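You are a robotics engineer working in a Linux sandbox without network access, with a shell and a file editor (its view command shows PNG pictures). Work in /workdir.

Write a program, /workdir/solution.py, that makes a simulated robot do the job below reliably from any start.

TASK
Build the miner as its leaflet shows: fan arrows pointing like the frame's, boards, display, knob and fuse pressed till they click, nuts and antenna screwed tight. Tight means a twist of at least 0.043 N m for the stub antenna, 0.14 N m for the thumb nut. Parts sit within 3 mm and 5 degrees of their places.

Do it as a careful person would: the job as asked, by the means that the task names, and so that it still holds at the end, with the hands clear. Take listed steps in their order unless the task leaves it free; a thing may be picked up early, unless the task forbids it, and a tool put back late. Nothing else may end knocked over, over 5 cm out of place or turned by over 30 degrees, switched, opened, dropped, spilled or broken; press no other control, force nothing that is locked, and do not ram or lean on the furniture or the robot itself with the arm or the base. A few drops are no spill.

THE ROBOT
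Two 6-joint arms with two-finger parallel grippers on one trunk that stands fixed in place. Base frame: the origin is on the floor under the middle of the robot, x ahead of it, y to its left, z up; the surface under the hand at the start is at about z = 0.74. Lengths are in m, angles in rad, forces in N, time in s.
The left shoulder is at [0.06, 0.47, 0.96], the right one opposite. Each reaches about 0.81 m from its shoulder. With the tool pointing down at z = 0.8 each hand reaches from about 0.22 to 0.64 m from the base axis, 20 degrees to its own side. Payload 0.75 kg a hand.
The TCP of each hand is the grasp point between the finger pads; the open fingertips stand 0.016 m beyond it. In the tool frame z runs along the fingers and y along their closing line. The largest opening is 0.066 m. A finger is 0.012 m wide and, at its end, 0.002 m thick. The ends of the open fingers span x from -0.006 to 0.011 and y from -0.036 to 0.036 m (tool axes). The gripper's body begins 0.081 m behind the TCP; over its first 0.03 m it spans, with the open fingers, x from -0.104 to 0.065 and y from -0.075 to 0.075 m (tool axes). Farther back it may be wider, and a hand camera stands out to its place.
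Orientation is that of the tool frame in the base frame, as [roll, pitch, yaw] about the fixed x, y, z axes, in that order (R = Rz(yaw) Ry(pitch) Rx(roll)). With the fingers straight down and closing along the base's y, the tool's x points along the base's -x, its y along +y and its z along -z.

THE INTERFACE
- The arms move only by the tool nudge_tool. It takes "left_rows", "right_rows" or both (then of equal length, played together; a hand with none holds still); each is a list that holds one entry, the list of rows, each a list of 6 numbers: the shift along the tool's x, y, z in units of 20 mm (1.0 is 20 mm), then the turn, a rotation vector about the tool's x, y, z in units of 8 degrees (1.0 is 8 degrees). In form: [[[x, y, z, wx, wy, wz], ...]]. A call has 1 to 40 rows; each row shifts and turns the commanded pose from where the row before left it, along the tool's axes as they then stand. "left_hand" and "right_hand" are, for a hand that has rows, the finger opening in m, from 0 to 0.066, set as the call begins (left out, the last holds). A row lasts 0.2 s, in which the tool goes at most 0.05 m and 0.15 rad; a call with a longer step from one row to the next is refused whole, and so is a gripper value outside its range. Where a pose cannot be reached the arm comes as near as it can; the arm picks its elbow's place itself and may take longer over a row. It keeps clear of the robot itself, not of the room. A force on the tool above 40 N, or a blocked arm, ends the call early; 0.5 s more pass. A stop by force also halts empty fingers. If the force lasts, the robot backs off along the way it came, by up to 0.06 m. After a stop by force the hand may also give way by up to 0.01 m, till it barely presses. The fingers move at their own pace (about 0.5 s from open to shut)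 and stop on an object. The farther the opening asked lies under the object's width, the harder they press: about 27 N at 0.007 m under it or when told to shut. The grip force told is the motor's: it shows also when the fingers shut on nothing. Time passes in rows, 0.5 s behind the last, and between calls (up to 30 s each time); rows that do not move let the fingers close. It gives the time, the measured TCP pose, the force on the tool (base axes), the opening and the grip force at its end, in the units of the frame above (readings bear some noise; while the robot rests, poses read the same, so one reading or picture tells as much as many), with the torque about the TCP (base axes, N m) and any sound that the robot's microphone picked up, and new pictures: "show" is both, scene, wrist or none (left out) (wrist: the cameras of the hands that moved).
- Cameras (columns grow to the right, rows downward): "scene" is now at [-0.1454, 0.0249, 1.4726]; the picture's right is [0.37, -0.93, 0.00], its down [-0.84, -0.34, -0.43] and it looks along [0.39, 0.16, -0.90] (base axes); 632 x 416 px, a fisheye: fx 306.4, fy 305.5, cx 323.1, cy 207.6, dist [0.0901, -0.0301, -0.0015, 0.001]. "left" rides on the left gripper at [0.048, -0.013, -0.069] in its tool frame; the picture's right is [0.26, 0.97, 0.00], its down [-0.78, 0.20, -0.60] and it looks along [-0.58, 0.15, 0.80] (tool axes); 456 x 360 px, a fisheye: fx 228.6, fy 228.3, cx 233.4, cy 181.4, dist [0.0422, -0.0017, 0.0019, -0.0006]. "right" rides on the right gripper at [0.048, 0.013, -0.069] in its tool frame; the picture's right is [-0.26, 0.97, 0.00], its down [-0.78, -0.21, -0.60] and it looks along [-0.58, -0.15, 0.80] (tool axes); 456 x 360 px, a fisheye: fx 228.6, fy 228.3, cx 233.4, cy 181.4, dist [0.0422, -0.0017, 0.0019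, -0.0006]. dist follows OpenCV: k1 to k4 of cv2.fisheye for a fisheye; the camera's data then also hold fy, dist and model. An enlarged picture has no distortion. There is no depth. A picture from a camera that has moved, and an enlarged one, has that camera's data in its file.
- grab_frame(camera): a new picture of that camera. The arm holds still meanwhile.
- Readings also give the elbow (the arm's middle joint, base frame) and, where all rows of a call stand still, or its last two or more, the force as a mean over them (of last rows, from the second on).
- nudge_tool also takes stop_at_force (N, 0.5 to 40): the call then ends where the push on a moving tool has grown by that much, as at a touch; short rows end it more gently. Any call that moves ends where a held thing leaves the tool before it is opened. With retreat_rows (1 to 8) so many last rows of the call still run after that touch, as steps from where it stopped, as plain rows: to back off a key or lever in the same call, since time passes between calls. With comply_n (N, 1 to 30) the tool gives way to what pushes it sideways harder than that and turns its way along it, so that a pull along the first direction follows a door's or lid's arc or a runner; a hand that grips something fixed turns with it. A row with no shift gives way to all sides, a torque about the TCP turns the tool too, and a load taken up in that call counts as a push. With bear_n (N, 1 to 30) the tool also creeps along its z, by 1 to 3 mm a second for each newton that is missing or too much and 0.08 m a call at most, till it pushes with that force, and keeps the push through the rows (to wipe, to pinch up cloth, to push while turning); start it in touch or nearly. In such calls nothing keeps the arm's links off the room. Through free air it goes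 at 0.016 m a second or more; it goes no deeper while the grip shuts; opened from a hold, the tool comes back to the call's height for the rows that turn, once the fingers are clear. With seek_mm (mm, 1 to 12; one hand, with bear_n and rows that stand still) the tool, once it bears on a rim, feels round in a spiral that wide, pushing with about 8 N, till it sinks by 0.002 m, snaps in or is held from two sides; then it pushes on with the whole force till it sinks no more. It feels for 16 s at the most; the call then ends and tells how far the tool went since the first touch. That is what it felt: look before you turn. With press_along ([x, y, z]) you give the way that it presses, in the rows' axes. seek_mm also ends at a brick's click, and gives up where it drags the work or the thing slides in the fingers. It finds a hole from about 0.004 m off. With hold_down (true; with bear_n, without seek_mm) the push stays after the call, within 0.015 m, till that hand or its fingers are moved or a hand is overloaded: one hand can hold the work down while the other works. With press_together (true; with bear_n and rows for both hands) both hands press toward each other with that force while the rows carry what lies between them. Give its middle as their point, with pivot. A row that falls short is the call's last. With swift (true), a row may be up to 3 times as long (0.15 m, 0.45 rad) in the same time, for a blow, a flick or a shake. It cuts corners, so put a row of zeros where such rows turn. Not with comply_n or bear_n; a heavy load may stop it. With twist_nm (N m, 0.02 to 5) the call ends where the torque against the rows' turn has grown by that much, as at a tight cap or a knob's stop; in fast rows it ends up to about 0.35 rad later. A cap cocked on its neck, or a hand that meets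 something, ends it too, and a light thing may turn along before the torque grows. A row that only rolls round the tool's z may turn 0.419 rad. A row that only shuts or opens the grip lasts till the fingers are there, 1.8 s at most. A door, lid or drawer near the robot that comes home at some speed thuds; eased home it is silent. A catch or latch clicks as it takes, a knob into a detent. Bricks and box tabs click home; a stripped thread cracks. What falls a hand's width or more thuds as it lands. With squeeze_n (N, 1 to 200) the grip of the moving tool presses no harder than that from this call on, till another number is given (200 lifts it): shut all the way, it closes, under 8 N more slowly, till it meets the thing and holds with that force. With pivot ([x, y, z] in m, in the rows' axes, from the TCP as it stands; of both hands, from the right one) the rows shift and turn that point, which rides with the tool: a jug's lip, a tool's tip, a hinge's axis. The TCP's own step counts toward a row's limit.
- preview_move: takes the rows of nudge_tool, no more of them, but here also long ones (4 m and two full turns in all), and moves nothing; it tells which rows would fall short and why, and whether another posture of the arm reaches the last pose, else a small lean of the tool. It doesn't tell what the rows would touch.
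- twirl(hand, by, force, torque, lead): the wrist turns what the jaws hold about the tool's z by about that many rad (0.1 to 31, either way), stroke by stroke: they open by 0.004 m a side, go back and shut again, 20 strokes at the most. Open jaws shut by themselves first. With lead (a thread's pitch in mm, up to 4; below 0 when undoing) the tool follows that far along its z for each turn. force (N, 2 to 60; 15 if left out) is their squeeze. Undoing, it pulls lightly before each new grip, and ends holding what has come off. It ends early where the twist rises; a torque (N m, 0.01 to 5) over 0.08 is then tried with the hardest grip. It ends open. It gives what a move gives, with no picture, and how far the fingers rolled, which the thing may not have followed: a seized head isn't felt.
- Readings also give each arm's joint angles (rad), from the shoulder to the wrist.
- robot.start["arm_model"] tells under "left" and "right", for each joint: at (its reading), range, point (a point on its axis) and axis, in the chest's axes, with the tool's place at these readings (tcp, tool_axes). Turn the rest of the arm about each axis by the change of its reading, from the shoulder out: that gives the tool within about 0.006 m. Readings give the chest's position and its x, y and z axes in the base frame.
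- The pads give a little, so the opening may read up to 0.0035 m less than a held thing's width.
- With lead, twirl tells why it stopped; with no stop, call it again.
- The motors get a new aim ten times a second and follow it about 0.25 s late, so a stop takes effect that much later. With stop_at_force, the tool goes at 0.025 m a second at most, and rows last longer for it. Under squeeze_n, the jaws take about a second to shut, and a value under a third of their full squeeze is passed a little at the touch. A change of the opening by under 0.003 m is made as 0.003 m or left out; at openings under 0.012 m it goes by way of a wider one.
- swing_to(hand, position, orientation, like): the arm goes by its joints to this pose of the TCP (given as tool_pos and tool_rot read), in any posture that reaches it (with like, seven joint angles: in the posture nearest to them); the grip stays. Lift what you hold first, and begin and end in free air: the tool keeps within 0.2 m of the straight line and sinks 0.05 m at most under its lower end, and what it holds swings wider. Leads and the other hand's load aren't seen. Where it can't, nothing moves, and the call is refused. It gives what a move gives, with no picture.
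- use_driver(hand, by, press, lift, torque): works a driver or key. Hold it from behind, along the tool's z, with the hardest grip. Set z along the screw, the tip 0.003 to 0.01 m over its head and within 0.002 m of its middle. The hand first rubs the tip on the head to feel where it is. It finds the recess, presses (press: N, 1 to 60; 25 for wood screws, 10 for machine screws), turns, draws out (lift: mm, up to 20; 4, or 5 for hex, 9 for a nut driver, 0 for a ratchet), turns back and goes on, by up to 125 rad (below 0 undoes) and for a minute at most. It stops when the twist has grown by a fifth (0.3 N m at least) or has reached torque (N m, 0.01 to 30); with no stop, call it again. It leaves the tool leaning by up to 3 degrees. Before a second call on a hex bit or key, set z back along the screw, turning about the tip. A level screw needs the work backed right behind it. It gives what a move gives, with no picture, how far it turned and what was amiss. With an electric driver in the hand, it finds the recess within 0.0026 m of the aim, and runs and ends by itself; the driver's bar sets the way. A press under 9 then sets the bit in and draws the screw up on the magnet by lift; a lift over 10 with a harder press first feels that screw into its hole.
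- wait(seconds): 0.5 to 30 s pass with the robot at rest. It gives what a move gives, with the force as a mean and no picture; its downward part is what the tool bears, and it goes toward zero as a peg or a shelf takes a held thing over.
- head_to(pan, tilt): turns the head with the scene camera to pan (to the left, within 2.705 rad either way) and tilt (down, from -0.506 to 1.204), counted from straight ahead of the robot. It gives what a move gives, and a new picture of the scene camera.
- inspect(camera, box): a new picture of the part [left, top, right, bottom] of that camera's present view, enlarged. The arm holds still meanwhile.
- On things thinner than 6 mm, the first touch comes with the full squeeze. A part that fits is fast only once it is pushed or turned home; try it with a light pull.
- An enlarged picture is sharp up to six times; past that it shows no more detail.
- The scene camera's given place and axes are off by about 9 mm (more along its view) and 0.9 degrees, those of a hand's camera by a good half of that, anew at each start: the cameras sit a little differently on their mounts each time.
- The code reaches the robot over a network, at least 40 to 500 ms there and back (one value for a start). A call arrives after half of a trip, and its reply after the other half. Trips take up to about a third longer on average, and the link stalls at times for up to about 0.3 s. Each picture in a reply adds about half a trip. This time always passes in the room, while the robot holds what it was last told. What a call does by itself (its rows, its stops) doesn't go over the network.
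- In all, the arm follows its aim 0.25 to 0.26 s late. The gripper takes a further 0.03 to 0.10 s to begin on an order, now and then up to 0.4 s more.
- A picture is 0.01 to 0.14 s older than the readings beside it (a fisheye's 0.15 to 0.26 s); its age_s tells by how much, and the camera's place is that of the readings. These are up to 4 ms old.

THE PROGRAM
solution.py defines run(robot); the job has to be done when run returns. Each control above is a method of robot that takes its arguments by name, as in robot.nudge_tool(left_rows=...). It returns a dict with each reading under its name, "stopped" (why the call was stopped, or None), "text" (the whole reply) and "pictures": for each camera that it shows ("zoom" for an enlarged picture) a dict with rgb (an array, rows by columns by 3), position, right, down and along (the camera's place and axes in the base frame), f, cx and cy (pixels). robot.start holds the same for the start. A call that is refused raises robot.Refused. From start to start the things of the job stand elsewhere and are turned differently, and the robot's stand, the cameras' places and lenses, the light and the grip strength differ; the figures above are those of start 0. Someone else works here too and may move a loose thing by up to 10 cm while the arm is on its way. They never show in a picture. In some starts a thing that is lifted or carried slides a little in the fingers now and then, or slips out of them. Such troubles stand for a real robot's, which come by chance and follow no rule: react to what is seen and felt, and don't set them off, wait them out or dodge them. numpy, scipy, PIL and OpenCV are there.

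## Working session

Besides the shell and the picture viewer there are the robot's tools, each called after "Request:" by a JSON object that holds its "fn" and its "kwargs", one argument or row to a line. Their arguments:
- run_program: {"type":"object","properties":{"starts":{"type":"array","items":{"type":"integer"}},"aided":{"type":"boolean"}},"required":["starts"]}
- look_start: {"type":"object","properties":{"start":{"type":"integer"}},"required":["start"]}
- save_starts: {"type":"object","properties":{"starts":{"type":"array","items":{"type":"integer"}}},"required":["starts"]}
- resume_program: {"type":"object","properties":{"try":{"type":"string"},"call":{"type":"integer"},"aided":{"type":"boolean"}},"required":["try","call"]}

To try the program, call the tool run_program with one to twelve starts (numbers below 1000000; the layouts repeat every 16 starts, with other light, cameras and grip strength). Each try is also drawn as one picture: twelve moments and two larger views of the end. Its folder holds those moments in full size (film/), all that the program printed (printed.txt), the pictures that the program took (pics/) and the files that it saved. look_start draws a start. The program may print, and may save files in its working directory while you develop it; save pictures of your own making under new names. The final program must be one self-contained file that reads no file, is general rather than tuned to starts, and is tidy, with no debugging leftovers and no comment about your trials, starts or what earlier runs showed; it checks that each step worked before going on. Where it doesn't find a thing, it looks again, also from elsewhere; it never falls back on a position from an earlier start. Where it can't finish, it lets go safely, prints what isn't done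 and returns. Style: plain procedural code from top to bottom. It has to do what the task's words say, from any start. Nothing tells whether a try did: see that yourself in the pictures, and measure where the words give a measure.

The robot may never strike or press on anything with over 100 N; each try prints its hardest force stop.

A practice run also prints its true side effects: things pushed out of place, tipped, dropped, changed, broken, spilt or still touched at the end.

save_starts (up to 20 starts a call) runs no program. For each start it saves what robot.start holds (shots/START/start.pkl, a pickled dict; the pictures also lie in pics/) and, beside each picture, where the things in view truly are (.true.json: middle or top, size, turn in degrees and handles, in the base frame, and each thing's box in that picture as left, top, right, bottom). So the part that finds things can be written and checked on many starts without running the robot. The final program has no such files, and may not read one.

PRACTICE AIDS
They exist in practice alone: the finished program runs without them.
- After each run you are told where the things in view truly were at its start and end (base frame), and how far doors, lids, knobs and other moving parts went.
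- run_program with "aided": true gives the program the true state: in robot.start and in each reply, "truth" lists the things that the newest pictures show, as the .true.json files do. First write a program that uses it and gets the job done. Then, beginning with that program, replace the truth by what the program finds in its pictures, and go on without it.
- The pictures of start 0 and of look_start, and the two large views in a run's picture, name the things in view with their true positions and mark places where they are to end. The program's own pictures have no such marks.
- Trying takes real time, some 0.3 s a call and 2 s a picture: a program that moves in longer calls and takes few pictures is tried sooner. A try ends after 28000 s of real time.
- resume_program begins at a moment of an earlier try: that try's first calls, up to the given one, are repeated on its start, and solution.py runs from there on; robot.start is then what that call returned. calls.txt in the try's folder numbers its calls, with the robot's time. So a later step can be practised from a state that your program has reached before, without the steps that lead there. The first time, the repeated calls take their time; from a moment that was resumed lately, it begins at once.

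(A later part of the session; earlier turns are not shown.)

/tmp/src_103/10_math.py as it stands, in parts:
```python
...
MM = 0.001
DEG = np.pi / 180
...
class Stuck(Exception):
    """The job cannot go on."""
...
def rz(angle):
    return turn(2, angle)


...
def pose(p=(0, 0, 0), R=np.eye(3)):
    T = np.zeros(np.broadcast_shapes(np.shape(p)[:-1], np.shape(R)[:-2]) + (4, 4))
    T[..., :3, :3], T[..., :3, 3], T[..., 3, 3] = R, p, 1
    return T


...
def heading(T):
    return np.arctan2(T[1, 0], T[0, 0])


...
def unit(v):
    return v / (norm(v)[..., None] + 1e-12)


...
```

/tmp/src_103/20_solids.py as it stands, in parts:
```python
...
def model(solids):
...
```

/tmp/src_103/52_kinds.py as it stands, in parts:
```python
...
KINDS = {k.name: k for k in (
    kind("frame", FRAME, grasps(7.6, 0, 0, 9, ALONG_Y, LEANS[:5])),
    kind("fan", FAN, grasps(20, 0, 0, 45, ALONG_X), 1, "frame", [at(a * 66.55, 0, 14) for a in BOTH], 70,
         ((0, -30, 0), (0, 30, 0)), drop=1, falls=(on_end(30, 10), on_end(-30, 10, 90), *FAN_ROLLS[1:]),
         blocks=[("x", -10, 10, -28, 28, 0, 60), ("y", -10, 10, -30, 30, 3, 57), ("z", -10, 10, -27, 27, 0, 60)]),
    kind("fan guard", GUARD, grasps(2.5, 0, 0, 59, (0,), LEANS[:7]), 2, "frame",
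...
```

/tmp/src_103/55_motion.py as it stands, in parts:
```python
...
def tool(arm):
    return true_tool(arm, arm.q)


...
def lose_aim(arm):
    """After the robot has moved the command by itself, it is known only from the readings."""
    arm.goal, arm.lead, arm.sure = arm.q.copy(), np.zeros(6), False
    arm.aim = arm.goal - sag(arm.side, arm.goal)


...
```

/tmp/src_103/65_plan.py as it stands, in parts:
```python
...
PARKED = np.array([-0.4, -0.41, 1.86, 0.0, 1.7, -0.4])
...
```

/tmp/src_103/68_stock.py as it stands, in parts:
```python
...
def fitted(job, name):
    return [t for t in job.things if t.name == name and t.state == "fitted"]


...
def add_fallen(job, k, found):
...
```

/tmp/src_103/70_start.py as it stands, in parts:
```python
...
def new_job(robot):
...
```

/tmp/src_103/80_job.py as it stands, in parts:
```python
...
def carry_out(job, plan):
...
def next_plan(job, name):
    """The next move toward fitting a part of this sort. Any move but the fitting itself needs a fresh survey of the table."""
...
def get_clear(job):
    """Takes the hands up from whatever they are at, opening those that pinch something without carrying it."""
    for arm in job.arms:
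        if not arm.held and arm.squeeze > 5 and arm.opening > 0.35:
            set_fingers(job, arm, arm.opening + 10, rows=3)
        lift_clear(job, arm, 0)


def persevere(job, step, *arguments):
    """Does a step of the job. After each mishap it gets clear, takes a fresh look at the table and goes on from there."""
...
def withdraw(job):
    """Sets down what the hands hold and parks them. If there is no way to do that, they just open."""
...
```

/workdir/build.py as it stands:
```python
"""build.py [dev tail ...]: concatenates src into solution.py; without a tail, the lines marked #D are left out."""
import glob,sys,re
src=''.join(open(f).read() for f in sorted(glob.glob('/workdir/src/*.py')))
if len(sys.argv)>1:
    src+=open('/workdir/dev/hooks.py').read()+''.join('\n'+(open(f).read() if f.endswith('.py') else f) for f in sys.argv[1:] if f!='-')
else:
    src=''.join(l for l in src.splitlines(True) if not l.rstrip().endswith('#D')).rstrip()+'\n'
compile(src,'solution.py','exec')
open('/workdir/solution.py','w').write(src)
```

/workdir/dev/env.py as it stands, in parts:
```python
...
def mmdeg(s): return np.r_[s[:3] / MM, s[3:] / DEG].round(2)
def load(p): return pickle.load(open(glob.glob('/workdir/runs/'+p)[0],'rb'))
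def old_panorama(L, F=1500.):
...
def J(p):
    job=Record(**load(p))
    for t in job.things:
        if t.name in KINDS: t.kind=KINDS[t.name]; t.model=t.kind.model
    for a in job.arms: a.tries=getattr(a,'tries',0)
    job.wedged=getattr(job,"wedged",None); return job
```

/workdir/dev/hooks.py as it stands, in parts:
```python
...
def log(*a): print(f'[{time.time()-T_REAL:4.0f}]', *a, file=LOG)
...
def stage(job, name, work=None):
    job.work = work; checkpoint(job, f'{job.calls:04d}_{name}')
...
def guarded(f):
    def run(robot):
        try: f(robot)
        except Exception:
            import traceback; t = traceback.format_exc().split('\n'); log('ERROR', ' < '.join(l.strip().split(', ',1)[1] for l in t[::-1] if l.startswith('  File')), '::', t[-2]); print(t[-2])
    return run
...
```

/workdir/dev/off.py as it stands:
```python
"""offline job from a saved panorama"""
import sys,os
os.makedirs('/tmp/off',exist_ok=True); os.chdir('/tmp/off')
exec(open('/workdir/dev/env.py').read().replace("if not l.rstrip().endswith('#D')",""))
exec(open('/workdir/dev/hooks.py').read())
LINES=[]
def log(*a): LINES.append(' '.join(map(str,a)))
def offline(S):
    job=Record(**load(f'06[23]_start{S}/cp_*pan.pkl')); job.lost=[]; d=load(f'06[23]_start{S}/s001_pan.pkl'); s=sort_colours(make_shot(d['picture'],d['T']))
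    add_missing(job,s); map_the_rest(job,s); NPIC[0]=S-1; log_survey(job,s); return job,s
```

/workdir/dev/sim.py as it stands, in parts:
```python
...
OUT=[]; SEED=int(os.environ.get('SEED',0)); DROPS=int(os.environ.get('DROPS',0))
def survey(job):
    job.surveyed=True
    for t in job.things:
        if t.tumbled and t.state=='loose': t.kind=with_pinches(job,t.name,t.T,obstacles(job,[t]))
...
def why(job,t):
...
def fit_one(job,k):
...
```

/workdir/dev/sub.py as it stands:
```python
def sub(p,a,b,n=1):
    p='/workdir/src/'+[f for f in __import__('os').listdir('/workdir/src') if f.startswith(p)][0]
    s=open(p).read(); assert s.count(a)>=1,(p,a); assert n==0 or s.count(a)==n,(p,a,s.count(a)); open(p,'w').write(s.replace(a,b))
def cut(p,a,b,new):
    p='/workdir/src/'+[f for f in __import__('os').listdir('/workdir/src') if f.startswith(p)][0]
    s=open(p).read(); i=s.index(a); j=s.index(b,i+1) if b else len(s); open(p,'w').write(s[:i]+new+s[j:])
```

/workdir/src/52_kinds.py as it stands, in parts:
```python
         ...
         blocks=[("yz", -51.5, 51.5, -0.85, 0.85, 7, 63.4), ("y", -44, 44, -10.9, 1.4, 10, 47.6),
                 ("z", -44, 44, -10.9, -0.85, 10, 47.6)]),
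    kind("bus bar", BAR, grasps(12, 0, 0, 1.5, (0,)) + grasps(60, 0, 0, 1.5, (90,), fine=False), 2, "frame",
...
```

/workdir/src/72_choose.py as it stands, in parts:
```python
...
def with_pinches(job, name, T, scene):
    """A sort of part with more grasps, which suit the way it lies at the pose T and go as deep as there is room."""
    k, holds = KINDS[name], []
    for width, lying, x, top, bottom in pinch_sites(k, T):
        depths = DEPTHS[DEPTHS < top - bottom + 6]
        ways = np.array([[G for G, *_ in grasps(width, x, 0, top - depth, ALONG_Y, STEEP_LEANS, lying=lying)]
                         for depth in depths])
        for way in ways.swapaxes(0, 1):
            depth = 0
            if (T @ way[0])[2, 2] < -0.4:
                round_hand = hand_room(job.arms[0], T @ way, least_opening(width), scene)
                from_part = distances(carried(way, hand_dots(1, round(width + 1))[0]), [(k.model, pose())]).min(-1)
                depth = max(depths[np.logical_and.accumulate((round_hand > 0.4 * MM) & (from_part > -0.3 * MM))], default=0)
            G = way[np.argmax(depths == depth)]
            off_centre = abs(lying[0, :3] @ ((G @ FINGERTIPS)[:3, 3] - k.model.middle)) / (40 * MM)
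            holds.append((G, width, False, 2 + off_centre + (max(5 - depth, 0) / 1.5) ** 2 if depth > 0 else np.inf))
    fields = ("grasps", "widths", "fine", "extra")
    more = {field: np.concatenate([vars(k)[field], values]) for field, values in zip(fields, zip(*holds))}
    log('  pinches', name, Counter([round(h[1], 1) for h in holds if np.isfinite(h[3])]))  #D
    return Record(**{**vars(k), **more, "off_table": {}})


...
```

```bash
cd /workdir; sed -n 1,58p src/72_choose.py; sed -n 78,135p src/72_choose.py; cat dev/fallplan.py; cat dev/t_inj.py
```

```text
# ---------------------------------------------------------------- choosing hand, grasp and place

FERRY_COST, NO_PLAN = 5.0, Record(cost=np.inf, action=None)
CELL, CORNER = 2 * MM, np.array([0.0, -0.8])


def strain(arm, T):
    """How awkward it is to hold the tool at the poses T; infinite where the arm cannot."""
    q = posture(arm, T)
    lean, spare = np.arccos(np.clip(-T[..., 2, 2], -1, 1)), leeway(arm, q)
    cost = (lean / (25 * DEG)) ** 2 + (np.maximum(0.95 - q[..., 2], 0) / 0.33) ** 2 + (np.maximum(0.2 - spare, 0) / 0.15) ** 2
    return np.where(spare > 0.02, cost, np.inf)


def least_opening(width):
    return np.clip(width + 7, 13, 66)


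def hold_costs(arm, k, places, above, scene=None, usable=True):
    """The cost of each grasp (columns) of a part at each place (rows) and `above` it, with its room in the scene."""
    cost = np.full((len(places), len(k.grasps)), np.inf)
    for g in np.flatnonzero(usable & np.isfinite(k.extra) & ((places[:, 2, :3] @ k.grasps[:, :3, 2].T).min(0) < -0.4)):
        T = places @ k.grasps[g]
        cost[:, g] = strain(arm, np.array([T, raised(T, above)])).max(0)
    for width in np.unique(k.widths) if scene is not None else ():
        i, g = np.nonzero(np.isfinite(cost) & (k.widths == width))
        if len(i):
            room = hand_room(arm, places[i] @ k.grasps[g], least_opening(width), scene)
            cost[i, g] += np.where(room > 0.1 * MM, (np.maximum(3 * MM - room, 0) / (3 * MM)) ** 2, np.inf)
    return cost + k.extra


def clearance(thing):
    """How high over its grasp the hand has to be for the fingertips to pass over a thing."""
    return (thing.model.high[2] - (thing.kind.grasps[0] @ FINGERTIPS)[2, 3]) / MM + 20 + 8 * thing.tumbled


DEPTHS = np.array([-42, -28, -16, -9, -4, -1, 1.2, 2.2, 3.2, 4.5, 6.5, 9, 12])
STEEP_LEANS = (0, -20, 20, -35, 35, -46, 46, -58, 58)


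def pinch_sites(k, T):
    """Where the fingers can shut on a part at the pose T.

    Gives the width, the part's pose in axes that have y across it and z upward, and x, top and bottom in these."""
    for axes, *sides in k.blocks:
        low, high = np.reshape(sides, (3, 2)).T
        for across in np.eye(3)[["xyz".index(axis) for axis in axes]]:
            up = unit(T[2, :3] * (1 - across) + 1e-9 * np.roll(across, 1))
            R = np.array([np.cross(across, up), across, up])
            points = (np.array(list(product(*np.linspace(low, high, 25).T))) - (low + high) / 2) @ R.T
            reach = points[:, 0].max()
            for x in reach * np.array([0, -0.8, 0.8, -0.33, 0.33][:1 + 2 * (reach > 12) + 2 * (reach > 40)]):
                heights = points[np.abs(points[:, 0] - x) < 3, 2]
                yield across @ (high - low), pose(R=R) @ at(*-(low + high) / 2), x, heights.max(), heights.min()


    return Record(**{**vars(k), **more, "off_table": {}})


SKEWS = np.array([0, 18, -18, 36, -36]) * DEG


def starts(thing):
    """The turns in which a thing can be taken. A small one may also be taken askew, as it swings round between the fingers."""
    k = thing.kind
    if thing.rack or len(k.turns) > 2 or norm(k.model.high - k.model.low) > 0.1:
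        return k.turns
    pivots = (thing.T @ k.turns @ k.grasps[0] @ FINGERTIPS)[:, :3, 3]
    return np.concatenate([inv(thing.T) @ pose(pivots, rz(a)) @ pose(-pivots) @ thing.T @ k.turns for a in SKEWS])


def failures(arm, k):
    """How often each grasp has failed. They count against it, so that a new try goes differently."""
    return np.array([arm.failed[k.name, g] for g in range(len(k.grasps))])


def holder_of(job, thing):
    """The holder in which a fuse stands, if any. A fuse that sits tight there is taken by its ends, from the side."""
    upright = thing.name == "fuse" and tilt(thing.T) < 10 * DEG
    return next((t for t in loose(job, "holder") if upright and distances(thing.T[:3, 3], [(t.model, t.T)]) < 3 * MM), None)


def pick_costs(job, arm, thing, scene=None):
    """The cost of each grasp (columns) of a thing in each of its starts (rows)."""
    k = thing.kind
    if thing.state == "held":
        return np.where((np.arange(len(k.grasps)) == arm.grasp) & (arm.held is thing), 0, np.inf)[None]
    scene = obstacles(job, [thing]) if scene is None else scene
    costs = hold_costs(arm, k, thing.T @ starts(thing), clearance(thing), scene)
    skews = np.abs(SKEWS[np.arange(len(costs)) // len(k.turns), None])
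    costs += np.where((skews > 0) & (k.widths > 12), np.inf, skews / (5 * DEG))
    if not on_its_end(thing):
        costs[1:, len(KINDS[k.name].grasps):] = np.inf
    if holder_of(job, thing):
        costs += 20 * ((k.widths < 12) | (k.grasps[:, 2, 2] < -0.8) | ~k.fine)
    return costs + 2 * failures(arm, k)


def cramp(arm, k, T):
    """The cost of fitting a part with the arm nearly stretched out, or with the hand too near the stand to push."""
    corners = hand_model(arm.side, 20).corners[-32:]
    room = distances(carried(raised(T, -k.push), corners), [(STAND, pose())]).min(-1)
    return (np.maximum(12 * MM - room, 0) / (10 * MM)) ** 2 + (np.maximum(0.8 - posture(arm, T)[:, 2], 0) / 0.1) ** 2


def seat_costs(arm, k, seats, scene=None):
    """The cost of each grasp (last axis) in each turn of a part on each of the seats."""
    places = raised(seats[:, None] @ k.turns, k.drop)
    usable = k.fine & ((k.twist == 0) | (k.grasps[:, 2, 2] < -0.999))
    cost = hold_costs(arm, k, places.reshape(-1, 4, 4), k.depth + 14, scene, usable).reshape(len(seats), len(k.turns), -1)
    seat, turn, g = np.nonzero(np.isfinite(cost))
    cost[seat, turn, g] += cramp(arm, k, places[seat, turn] @ k.grasps[g])
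    if k.twist and len(k.turns) > 2:
        cost += np.abs(STROKE - arm.side * posture(arm, places[:, :, None] @ k.grasps)[..., 5]) / 2
"""fallplan.py i j ...: offline plans for the parts that really fell"""
import sys
ARGS=sys.argv[1:]; sys.argv=sys.argv[:1]
exec(open('/workdir/dev/sim.py').read())
src=open('/workdir/dev/fall.py').read(); exec(src[src.index('import re'):src.index("if __name__")])
def find_arrow(job,fan): pass
for i in map(int,ARGS):
    job,shot,k,near=case(i); OUT.clear(); LINES.clear()
    try: T=pickle.load(open(f'/tmp/off/fallen{i}.pkl','rb'))
    except OSError: T=fallen_poses(shot,k,in_view(job,shot),near)[0].T; pickle.dump(T,open(f'/tmp/off/fallen{i}.pkl','wb'))
    niche=next(((p,r) for p,r in niches(job,k) if apart(k,T,p)<5*MM),None)
    add_fallen(job,k,Record(T=T,niche=niche,mark=0)); map_the_rest(job,shot); t=job.things[-1]
    job.things=[x for x in job.things if x is t or x.name!=k.name or x.state=='fitted' or x.rack]
    t0=time.time(); survey(job); t1=time.time()-t0
    if fitted(job,k.base):
        for _ in range(4):
            if t.state!='fitted' and not any('FAIL' in o for o in OUT): fit_one(job,k)
    print(i,k.name,(apply(T,k.model.middle)/MM).round(),'up',T[2,:3].round(2),bool(niche),[l[l.index('{'):] for l in LINES if 'pinches' in l and '{' in l][:1],f'{t1:.0f}+{time.time()-t0-t1:.0f}s',' '.join(OUT),flush=True)
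INJ = Record(rng=np.random.default_rng(int(os.getcwd().split('start')[-1]) + 1000 * int(os.getcwd().split('/')[-1][:3])), arm=None, done=[])
START = int(os.getcwd().split('start')[-1])
NAMES = ['fan', 'fan guard', 'hash board', 'bus bar'] if START in (16, 21, 27, 19, 22, 25) else ['deck', 'thumb nut', 'control board', 'display', 'knob', 'antenna', 'fuse']
ODDS = {'frame': 0, 'fan': 0.6, 'fan guard': 0.7, 'hash board': 0.5, 'bus bar': 0.6, 'side panel': 0.2, 'deck': 0.3, 'thumb nut': 0.6}
def screw(job, work): work.arm.held = None
_play, _shut_on = play, shut_on
def shut_on(job, arm, k, g, T, way):
    _shut_on(job, arm, k, g, T, way); INJ.arm = None
    if k.name not in INJ.done and INJ.rng.uniform() < ODDS.get(k.name, 0.7):
        INJ.count, INJ.arm = int(INJ.rng.integers(5, 26)), arm
def play(job, arm, aims, rest=1, opening=None, **options):
    if arm is INJ.arm and arm.held and len(aims):
        if len(aims) > INJ.count + 1:
            n, INJ.arm = INJ.count, None; INJ.done.append(arm.held.name)
            _play(job, arm, aims[:n + 1], rest=0)
            _play(job, arm, aims[n + 1:n + 2], rest=2, opening=arm.width + 6)
            log('INJECT', arm.held.name, (tool(arm) @ arm.grip)[:3, 3].round(3).tolist(), 'in frame', [((inv(f.T) @ tool(arm) @ arm.grip)[:3, 3] / MM).round() for f in fitted(job, 'frame')])
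            reply = _play(job, arm, [], rest=4, opening=0); lose_aim(arm)
            return reply
        INJ.count = max(INJ.count - len(aims), 0)
    return _play(job, arm, aims, rest, opening, **options)

def run(robot):
    job = new_job(robot)
    persevere(job, get_ready)
    persevere(job, set_up_frame)
    for k in list(KINDS.values())[1:]:
        try:
            if fitted(job, k.base) and k.name in NAMES: persevere(job, fit_all, k)
        except (Stuck, robot.Refused) as reason:
            log('STUCK', reason); withdraw(job)
    withdraw(job)
    print(INJ.done, 'undone', ["%s (%d)" % (k.name, len(free_seats(job, k))) for k in KINDS.values() if free_seats(job, k) and k.name in NAMES])
run = guarded(run)
```

```bash
cd /workdir; sed -n '/^def look_around/,$p' src/68_stock.py; sed -n 8,50p src/65_plan.py
```

```text
def look_around(job, name):
    """Looks with the hands' cameras where the head sees badly, till no thing of this sort is lacking."""
    likely = job.strange + [apply(T, KINDS[name].model.middle) for T, _ in (niches(job, KINDS[name]) if name in KINDS else ())]
    places = np.array([*np.repeat(np.reshape(likely, (-1, 3)), 20, axis=0), *job.blind])
    while len(places) and lacking(job, name):
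        near = norm(places[:, None] - places) < 0.1
        near = near[near.sum(1).argmax()]
        points, places = np.unique(places[near], axis=0), places[~near]
        arm = job.arms[int(points[:, 1].mean() < 0)]
        watch(job, arm, points[::len(points) // 8 + 1], [other(job, arm).q], 70, (0.22, 0.27, 0.33))
        shot = shoot(job, arm.eye, points, 70)
        if shot:
            add_missing(job, sort_colours(shot))
            log_survey(job, shot)  #D


def shows_arrow(job, eye, fan, T):
    """Whether a camera sees the dark arrow on top of a fan that is taken to be at T; None if it cannot see that side."""
    side = np.moveaxis(np.mgrid[-6:7, -9:10, 60:61], 0, -1)[:, :, 0] * MM
    facing = unit(eye_pose(eye)[:3, 3] - apply(T, side[6, 9])) @ T[:3, 2] > 0.25
    shot = shoot(job, eye, apply(T, FAN.outline)) if facing else None
    if shot is None:
        return None
    known = in_view(job, shot, [fan])
    T = fit(FAN, T, spread(3, 2), shot, 8, known).T
    uv = np.clip(pixels(shot, apply(T, side)), 0, shot.size - 1)
    if (cast([(FAN, T), *known], shot, uv.reshape(-1, 2))[2] != 0).mean() > 0.2:
        return None
    light = shot.rgb[uv[..., 1].astype(int), uv[..., 0].astype(int)].mean((0, 2))
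    log('  arrow?', eye.name, T[:3, 2], light.round()); show('arrow', shot, [(FAN, T)])  #D
    return light[6:13].min() < 0.75 * min(light[:3].mean(), light[-3:].mean())


def find_arrow(job, fan):
    """Finds out on which of its four sides a fan that has tumbled has its arrow."""
    arm, unseen = job.arms[int(fan.T[1, 3] < 0)], []
    for T in sorted(fan.T @ FAN_ROLLS, key=lambda T: T[:3, 2] @ (1, 0, -2)):
        shown = shows_arrow(job, job.head, fan, T)
        if shown is None and T[2, 2] > -0.5:
            watch(job, arm, apply(T, np.array([(0, y, 56) for y in (-8, 0, 8)]) * MM), [other(job, arm).q], 40)
            shown = shows_arrow(job, arm.eye, fan, T)
        if shown:
            unseen = [T]
            break
        unseen += [T] * (shown is None)
    fan.T = (unseen or [fan.T])[-1]


def cross_checked(job, arm, k, T, shots):
    """The pose near T on which a far and a near view of a part agree, with a mark for how well it explains both."""
    for slack in (min(k.size / 4, 12), 4):
        item = sought(k.looks, T, spread(slack / 2, 4), slack)
        locate(job, arm, shots, [item], known_things(job))
        T = item.T
    far, near = (pulled_in(shot, k, T, in_view(job, shot), (45, 90, 180), 0.3) for shot in shots)
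    niche = next(((place, rack) for place, rack in niches(job, k) if apart(k, T, place) < 5 * MM), None)
    log('   rival', k.name, (apply(T, k.model.middle) / MM).round(), round(tilt(T) / DEG), np.round([far.mark, far.score, near.mark, near.score], 2), bool(niche))  #D
    sunk = max(TABLE - 2 * MM - apply(T, k.dots)[:, 2].min(), 0) / (4 * MM)
    credit = 0.15 * (bool(niche) or min(far.score, near.score) > 0.75)
    return Record(T=T, niche=niche, mark=(far.mark + near.mark + credit) * (near.score > 0.4) / (1 + sunk ** 2))


def add_fallen(job, k, found):
    T = found.T @ BAR_OVER if k.name == "bus bar" and found.T[2, 2] < 0 else found.T
    if len(k.turns) > 2:
        T = T @ at(R=rz(np.arctan2(T[2, 1], T[2, 0])))
    thing = new_thing(k.name, on_table(k, T, max(3 * DEG, 3.5 / k.size)))
    thing.T, thing.rack = found.niche or (thing.T, None)
    thing.tumbled = not found.niche
    job.things.append(thing)
    log('  FOUND', k.name, (apply(thing.T, k.model.middle) / MM).round(), 'up', thing.T[2, :3], 'snapped', on_table(k, thing.T) is not thing.T, bool(found.niche), round(found.mark, 2))  #D
    if k.name == "fan" and thing.tumbled:
        find_arrow(job, thing)


def likely_poses(job, k, shot, near):
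    """The poses that a picture suggests for a fallen part, which may well have landed as it stood."""
    known = in_view(job, shot)
    upright = search(shot, LOOKS[k.name], known, 1) if k.name in LOOKS else []
    return upright + [f.T for f in fallen_poses(shot, k, known, near) if f.mark > 0.08]


def find_fallen(job, k, overview):
    """Looks for a fallen part in the head's view, and then with a hand's camera where it seems to be or may be hidden."""
    near, job.searches = job.last_seen.get(k.name, np.array([0.4, 0, TABLE])), job.searches + 1
    rivals = likely_poses(job, k, overview, near)
    places = np.array([*(apply(T, k.model.middle) for T in rivals), (*near[:2], min(near[2], TABLE + 40 * MM)),
                       *sorted([*job.strange, *job.blind], key=lambda place: norm(place - near))])
    for _ in range(6):
        arm = job.arms[int(places[0, 1] < 0)]
        watch(job, arm, places[:1], [other(job, arm).q], (80, 62, 45)[job.searches % 3], (0.2, 0.25, 0.31))
        shot = shoot(job, arm.eye, places[0], 50 + 0.6 * k.size)
        if shot:
            seen = likely_poses(job, k, sort_colours(shot), places[0]) + [T for T, _ in niches(job, k)]
            checked = [cross_checked(job, arm, k, T, (overview, shot)) for T in rivals + seen]
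            best = max(checked, key=lambda f: f.mark, default=None)
            log_fallen(job, k, overview, shot, best)  #D
            if best and best.mark > 0.2:
                return add_fallen(job, k, best)
        places = places[norm(places - places[0]) > 50 * MM]
        if not len(places):
            return

FAR = 50 * MM


@lru_cache(None)
def hand_dots(side, opening):
    """Points on a hand, and the extra room that each of them needs."""
    solids = hand_model(side, opening).solids
    tips, rest = dotted(model(solids[:12]), 5), dotted(model(solids[12:]), 18)
    return np.vstack([tips, rest]), np.r_[np.clip(-0.08 * tips[:, 2], 0, 4 * MM), np.full(len(rest), 7 * MM)]


def distances(points, obstacles):
    """How far each point is from the nearest obstacle, up to FAR."""
    flat = points.reshape(-1, 3)
    nearest = np.full(len(flat), FAR)
    for m, T in obstacles:
        corners = apply(T, m.outline)
        i = np.flatnonzero(((flat > corners.min(0) - FAR) & (flat < corners.max(0) + FAR)).all(1))
        local = apply(inv(T), flat[i])
        for centre, half in zip(m.centres, m.halves) if len(i) else ():
            d = np.abs(local - centre) - half
            nearest[i] = np.minimum(nearest[i], norm(np.maximum(d, 0)) + np.minimum(d.max(1), 0))
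    return nearest.reshape(points.shape[:-1])


def arm_bodies(arm, q):
    elbow, wrist, _ = linkage(arm.side, q)
    d, T = wrist - elbow, true_tool(arm, q)
    bodies = [(hand_model(arm.side, round(arm.opening)), T),
              (LINK, pose(elbow, rz(np.arctan2(d[1], d[0])) @ ry(-np.arcsin(d[2] / FOREARM))))]
    return bodies + ([(arm.held.model, T @ arm.grip)] if arm.held else [])


def known_things(job, skip=()):
    return [(t.model, t.T) for t in job.things if t.state != "held" and not any(t is s for s in skip)]


def obstacles(job, skip=()):
    return [(STAND, pose())] + job.scenery + known_things(job, skip)


def hand_room(arm, T, opening, things):
    """The room that is left round the hand at each of the tool poses T."""
```

```bash
cd /workdir; python3 - <<'EOF'
exec(open('dev/sub.py').read())
sub('72','DEPTHS = np.array([-42, -28, -16, -9, -4, -1, 1.2, 2.2, 3.2, 4.5, 6.5, 9, 12])','DEPTHS = np.r_[-42, -28, -16, -9.8:4.5, 5.4, 7, 9, 12]')
sub('72','** 2 if depth > 0 else np.inf))','** 2 if depth > 1 else np.inf))')
sub('52','''("z", -44, 44, -10.9, -0.85, 10, 47.6)]),''','''("z", -44, 44, -10.9, -0.85, 10, 47.6), *(("xy", x - 5, x + 5, -3.5, 3.5, 56.6, 64.3) for x in (-30, 30))]),''')
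EOF
cat dev/sim.py | head -70; sed -n 1,40p dev/fall.py
```

```text
"""offline plan simulation; env SEED varies the arms' errors, DROPS=n tries n falls of each part"""
exec(open('/workdir/dev/off.py').read())
import copy
OUT=[]; SEED=int(os.environ.get('SEED',0)); DROPS=int(os.environ.get('DROPS',0))
def survey(job):
    job.surveyed=True
    for t in job.things:
        if t.tumbled and t.state=='loose': t.kind=with_pinches(job,t.name,t.T,obstacles(job,[t]))
def lose(job,t): t.tumbled=True; job.surveyed=False
def look_around(job,name): pass
def stage(*a): pass
def learn_errors(*a): pass
def draw_rack(job,plan,shift): r=plan.thing.rack; move_group([r]+racked(job,r),shifted(r.T,shift)); OUT.append('draw')
def lean(T): return round(np.arccos(np.clip(-T[2,2],-1,1))/DEG)
def carry_out(job,p):
    if not np.isfinite(p.cost): raise Trouble('inf plan')
    t,k=p.thing,p.thing.kind; job.surveyed=False
    tag=t.name.split()[-1][:4]+p.arm.name[0].upper()
    if p.action is shove: t.T=shifted(t.T,p.shift*6/7); OUT.append(f'SHOVE{tag}'); return
    p.arm.held=None; t.rack=None
    if p.action is fit_part:
        b=fitted(job,k.base)[0]; s=k.seats[p.place]@p.turned; t.T,t.on_frame,t.state,t.place,t.rack=b.T@s,b.on_frame@s,'fitted',p.place,miner(job)[0]
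        if p.cost>6: OUT.append(f'{tag}{p.cost:.0f}')
    elif p.action is hand_over:
        a=other(job,p.arm); a.held,a.grasp,t.state=t,p.next_grasp,'held'; OUT.append(f'HAND{tag}{p.cost:.0f}/r{p.room/MM:.0f}/z{p.meeting[2,3]:.2f}')
    else:
        t.T,t.state=p.spot,'loose'; OUT.append(f'>{tag}{p.cost:.0f}')
def why(job,t):
    k=t.kind; out=[]
    named=[('stand',(STAND,pose()))]+[('scen',x) for x in job.scenery]+[(o.name,(o.model,o.T)) for o in job.things if o is not t]
    for arm in job.arms:
        T=((t.T@k.turns)[:,None]@k.grasps).reshape(-1,4,4); W=np.tile(k.widths,len(k.turns)); c0=strain(arm,T); c=np.maximum(c0,strain(arm,raised(T,clearance(t)))); ok=np.flatnonzero(np.isfinite(c))
        if not len(ok): out.append(f'{arm.name[0]}:reach{np.isfinite(c0).sum()}'); continue
        r=[hand_room(arm,T[i],least_opening(W[i]),[x for _,x in named]) for i in ok]; i=ok[np.argmax(r)]
        n=min([('table',[])]+[(n,[x]) for n,x in named],key=lambda a:hand_room(arm,T[i],least_opening(W[i]),a[1]))[0]
        out.append(f'{arm.name[0]}:{len(ok)} room{max(r)/MM:.1f} {n} lean{lean(T[i])}'+(f' seat{seat_options(job,arm,t).min():.0f}' if k.base else ''))
    return f'@{(t.T[:2,3]/MM).round()} '+', '.join(out)
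def clone(job):
    memo={id(x):x for t in job.things for x in (t.model,t.kind)}; memo.update({id(m):m for m,_ in job.scenery})
    return copy.deepcopy(job,memo)
def fit_one(job,k):
    n=len(free_seats(job,k))
    for _ in range(7):
        if len(free_seats(job,k))<n: return True
        try: carry_out(job,next_plan(job,k.name))
        except Trouble as e: break
    OUT.append('FAIL['+k.name+(' '+why(job,loose(job,k.name)[0])+']' if loose(job,k.name) else ' unseen]'))
    t=([a.held for a in job.arms if a.held] or loose(job,k.name) or [None])[0]
    for a in job.arms: a.held=None
    if t is None: t=new_thing(k.name,pose()); job.things.append(t)
    n=free_seats(job,k)[0]; b=fitted(job,k.base)[0]; t.T,t.on_frame,t.state,t.place,t.rack=b.T@k.seats[n],b.on_frame@k.seats[n],'fitted',n,miner(job)[0]
def drop(job,k,rng):
    t=loose(job,k.name)[0]; table=table_map(obstacles(job,[t]))
    for _ in range(200):
        p=t.T[:2,3]+rng.uniform(0,1)*(miner(job)[0].T[:2,3]-t.T[:2,3])+rng.normal(0,.03,2); rests=k.rests+k.falls; r=len(rests)-1-rng.integers(max(len(k.falls),1))
        T=pose((*p,TABLE),rz(rng.uniform(0,6.3)))@rests[r]
        if footprint_room(table,k.model,T[None])[0]>2*MM: t.T,t.rack,t.tumbled=T,None,True; job.things=[x for x in job.things if x is t or x.kind is not k or x.state=='fitted']; survey(job); return r
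def prepared(L,rng):
    job=Record(**pickle.load(open(f'/tmp/off/job{L}.pkl','rb')))
    for t in job.things:
        t.tumbled=False
        if t.kind: t.kind=KINDS[t.name]; t.model=t.kind.model
    job.last_seen={}
    for a in job.arms: a.failed=Counter(); a.offsets=rng.normal(0,1.5*DEG,6)*(SEED>0); a.grasp=a.tries=0
    frame=loose(job,'frame')[0]; F=[t for t in pickle.load(open('/workdir/dev/truth.pkl','rb'))[L%16] if t['name']=='miner frame'][0]
    A=pose(np.r_[F['centre'][:2],TABLE]-frame.T[:3,3]+np.r_[rng.normal(0,.005,2),0]*(SEED>0))
    for t in job.things: t.T=A@t.T
    job.scenery=[(m,A@T) for m,T in job.scenery]; job.surveyed=True; job.mark=0; job.calibration=np.zeros(45)
    return job,frame
if __name__=='__main__' and len(sys.argv)>1:
"""fall.py i j ...: offline search for the lost part in the saved panoramas"""
exec(open('/workdir/dev/env.py').read())
import re
cases=pickle.load(open('/tmp/cases.pkl','rb'))
def gam(im, g=0.65): return (255 * (im / 255.) ** g).astype(np.uint8)
def case(i):
    d,p,name,cp,txt=cases[i]; job=J(f'{d}/cp_{cp}.pkl')
    im=cv2.imread(f'/workdir/runs/{d}/{p}.jpg'); c=load(f'{d}/{p}.pkl')
    shot=sort_colours(make_shot(dict(rgb=im[...,::-1].copy(),f=c['f'],cx=c['cx'],cy=c['cy']),c['T']))
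    for a in job.arms: a.q=PARKED.copy(); a.held=None
    shot.hands=hands(job); shot.eye=job.head; job.last_seen={}
    near=np.array([float(x) for x in re.findall(r'-?\d+\.\d*',txt.replace("('left', array([0.27, 0.55, 1.1 ]), 66.1",''))[:3]]) if 'INJECT' in txt or 'left' in txt else None
    if i==25: near=np.array([0.47,-0.09,0.79])
    for group in filter(None,[[r]+racked(job,r) for r in racks(job)]+[miner(job)]): check_group(job,shot,group)
    return job,shot,KINDS[name],near
def tile(shot,k,T,known,txt,w=200):
    u,v=pixels(shot,apply(T,k.model.middle)); h=int(0.7*k.size/grain(shot,T[:3,3])); s=w/(2*h)
    M=np.array([[s,0,-(u-h)*s],[0,s,-(v-h)*s]]); im=cv2.warpAffine(gam(shot.rgb),M,(w,w),flags=cv2.INTER_CUBIC)
    for a,b in edge_samples(k.looks,T,shot,known,300).uv@M[:,:2].T+M[:,2]: cv2.circle(im,(int(a*16),int(b*16)),8,(255,0,255),-1,cv2.LINE_AA,4)
    cv2.putText(im,txt,(2,12),0,0.4,(255,255,0),1); return im[...,::-1]
if __name__=='__main__':
  for i in map(int,sys.argv[1:]):
    job,shot,k,near=case(i); known=in_view(job,shot); t=time.time()
    found=fallen_poses(shot,k,known,near); t=time.time()-t
    best=[]
    for f in found:
        if all(norm(apply(f.T,k.model.outline)-apply(b.T@k.turns[:,None][0,0],k.model.outline)).max()>4*MM for b in best): best.append(f)
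    print(i,k.name,f'{t:.1f}s',[(round(f.mark,2),round(f.score,2),round(tilt(f.T)/DEG)) for f in best[:3]], (apply(best[0].T,k.model.middle)/MM).round() if best else None)
    ims=[tile(shot,k,f.T,known,f'{i} m{f.mark:.2f} e{f.score:.2f} t{tilt(f.T)/DEG:.0f}') for f in best[:2]]
    cv2.imwrite(f'/tmp/fall_{i:02d}.jpg',np.hstack((ims+[np.zeros((200,200,3),np.uint8)]*2)[:2]))
```

```bash
cd /workdir; cat > /tmp/t10.py <<'EOF'
import sys; sys.argv=sys.argv[:1]
exec(open('/workdir/dev/sim.py').read())
src=open('/workdir/dev/env.py').read(); exec(src[src.index('def load'):])
job=J('103_start166/cp_0432*'); k=KINDS['hash board']
for a in job.arms: a.q=PARKED.copy(); a.goal=a.q; a.held=None
up=unit(np.array([0.3,0.95,-0.11])); x=unit(np.cross(up,(0,0,1.))); R0=np.array([x,np.cross(up,x),up])
R=rz(-50*DEG-heading(R0))@R0
T=pose(np.array([214,204,760])*MM,R)@pose(-k.model.middle)
job.lost=[]
add_fallen(job,k,Record(T=T,niche=None,mark=0)); t=job.things[-1]
t0=time.time(); survey(job); print(time.time()-t0, [l for l in LINES if 'pinches' in l])
print(why(job,t))
for _ in range(2):
    if t.state!='fitted' and not any('FAIL' in o for o in OUT): fit_one(job,k)
print(OUT, time.time()-t0)
EOF
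OMP_NUM_THREADS=1 python3 /tmp/t10.py 2>&1 | tail; grep -n "def hand_model" -A22 src/30_models.py; sed -n '/^def hand_room/,/^def /p' src/65_plan.py
```

```text
8.586121320724487 ['  pinches hash board Counter({np.float64(10.0): 2})']
@[240. 229.] l:217 room11.7 stand lean21 seat0, r:18 room10.0 frame lean35 seat0
['HANDboarL28/r13/z0.99'] 10.084061861038208
30:def hand_model(side, opening):
31-    return model(finger_solids(opening) + [
32-        box(FINGER, -22, 22, -75, 75, -112, -81), box(FINGER, -32, 32, -32, 32, -225, -112),
33-        box(FINGER, -108, -22, -28, 28, -165, -100), box(FINGER, 50, 66, -side * 26, side * 2, -112, -72)])
34-
35-
36-def frame_model():
37-    solids = [box(SILVER, -85, 85, -45, 45, 3.2, 6.2), prism(GREEN, rounded(46, 34, 2), 6.2, 7.55)]
38-    for y in (-22, 0, 22):
39-        solids += socket(CREAM, -14, y, 7.55, 15, (22.1, 3.8), (19.45, 1.1), 0.75)
40-        solids.append(box(BLACK, 14, 30, y - 4, y + 4, 7.55, 15))
41-    for a in BOTH:
42-        solids.append(box(BLACK, a * 53.1, a * 85, -30.5, 30.5, 6.2, 14))
43-        solids += arrow(YELLOW, a * 69, 0, 14, 16.3, 1.65, 8.25, 4.2)
44-        for y in (-22, 0, 22):
45-            solids.append(box(BLACK, a * 52.1, a * 56, y - 4, y + 4, 6.2, 53.9, 1.1))
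46-            solids += [box(BLACK, a * 47.6, a * 53.1, y + b * 1.15, y + b * 4.35, 6.2, 53.9, 1.1) for b in BOTH]
47-        for b in BOTH:
48-            for x0, x1, y0, y1 in ((82.25, 85, 27.1, 45), (78.1, 83.3, 33, 45), (77, 79.15, 27.1, 45), (60.4, 78.1, 30.5, 45),
49-                                   (55, 61.5, 30.5, 37.6), (53.1, 56.1, 27.1, 37.6), (53.1, 61.5, 41.4, 45)):
50-                solids.append(box(BLACK, a * x0, a * x1, b * y0, b * y1, 6.2, 84, 0.85))
51-            solids += arrow(YELLOW, a * 69, 57.9, b * 45, 22.4, 2.3, 11.3, 5.8, "xzy")
52-        solids.append(lathe(SILVER, a * 70, a * 38, [(84, 2.5), (90.8, 2.5), (92.45, 1.55)]))
def hand_room(arm, T, opening, things):
    """The room that is left round the hand at each of the tool poses T."""
    dots, extra = hand_dots(arm.side, round(opening))
    points = carried(T, dots)
    return (np.minimum(distances(points, things), points[..., 2] - TABLE) - extra).min(-1)


def room_between(arm, q, opening, bodies):
```

```bash
cd /workdir; cat > dev/t_inj2.py <<'EOF'

START = int(os.getcwd().split('start')[-1])
INJ = Record(rng=np.random.default_rng(START + 1000 * int(os.getcwd().split('/')[-1][:3])), arm=None, done=[], lifts=Counter())
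NAMES = ['fan guard', 'hash board']
WHICH = {'fan guard': int(INJ.rng.integers(1, 3)), 'hash board': int(INJ.rng.integers(1, 4))}
_play, _shut_on = play, shut_on
def shut_on(job, arm, k, g, T, way):
    _shut_on(job, arm, k, g, T, way); INJ.arm = None
    if not fitted(job, 'frame'): return
    INJ.lifts[k.name] += 1
    if k.name not in INJ.done and INJ.lifts[k.name] == WHICH.get(k.name):
        INJ.count, INJ.arm = int(INJ.rng.integers(6, 16)), arm
def play(job, arm, aims, rest=1, opening=None, **options):
    if arm is INJ.arm and arm.held and len(aims):
        if len(aims) > INJ.count + 1:
            n, INJ.arm = INJ.count, None; INJ.done.append(arm.held.name)
            _play(job, arm, aims[:n + 1], rest=0)
            _play(job, arm, aims[n + 1:n + 2], rest=2, opening=arm.width + 6)
            log('INJECT', arm.held.name, (tool(arm) @ arm.grip)[:3, 3].round(3).tolist(), 'from', arm.held.T[:3, 3])
            reply = _play(job, arm, [], rest=4, opening=0); lose_aim(arm)
            return reply
        INJ.count = max(INJ.count - len(aims), 0)
    return _play(job, arm, aims, rest, opening, **options)

def fit_some(job, k):
    for _ in range(12):
        if len(fitted(job, k.name)) >= (len(k.seats) if k.name == 'fan guard' else WHICH[k.name]): return
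        carry_out(job, next_plan(job, k.name)); stage(job, k.name.replace(' ', ''))
    raise Stuck('loops')

def run(robot):
    job = new_job(robot)
    persevere(job, get_ready)
    persevere(job, set_up_frame)
    for name in NAMES:
        for attempt in range(6):
            try:
                if attempt: get_clear(job); survey(job)
                fit_some(job, KINDS[name]); break
            except Trouble as trouble:
                log('TROUBLE', trouble); stage(job, 'trouble')
            except Stuck as reason:
                log('STUCK', reason); break
        else:
            log('STUCK', name)
        withdraw(job); job.lost = []
    print(INJ.done, WHICH, [len(fitted(job, n)) for n in NAMES])
run = guarded(run)
EOF
python3 build.py dev/t_inj2.py
```

```text
(no output)
```

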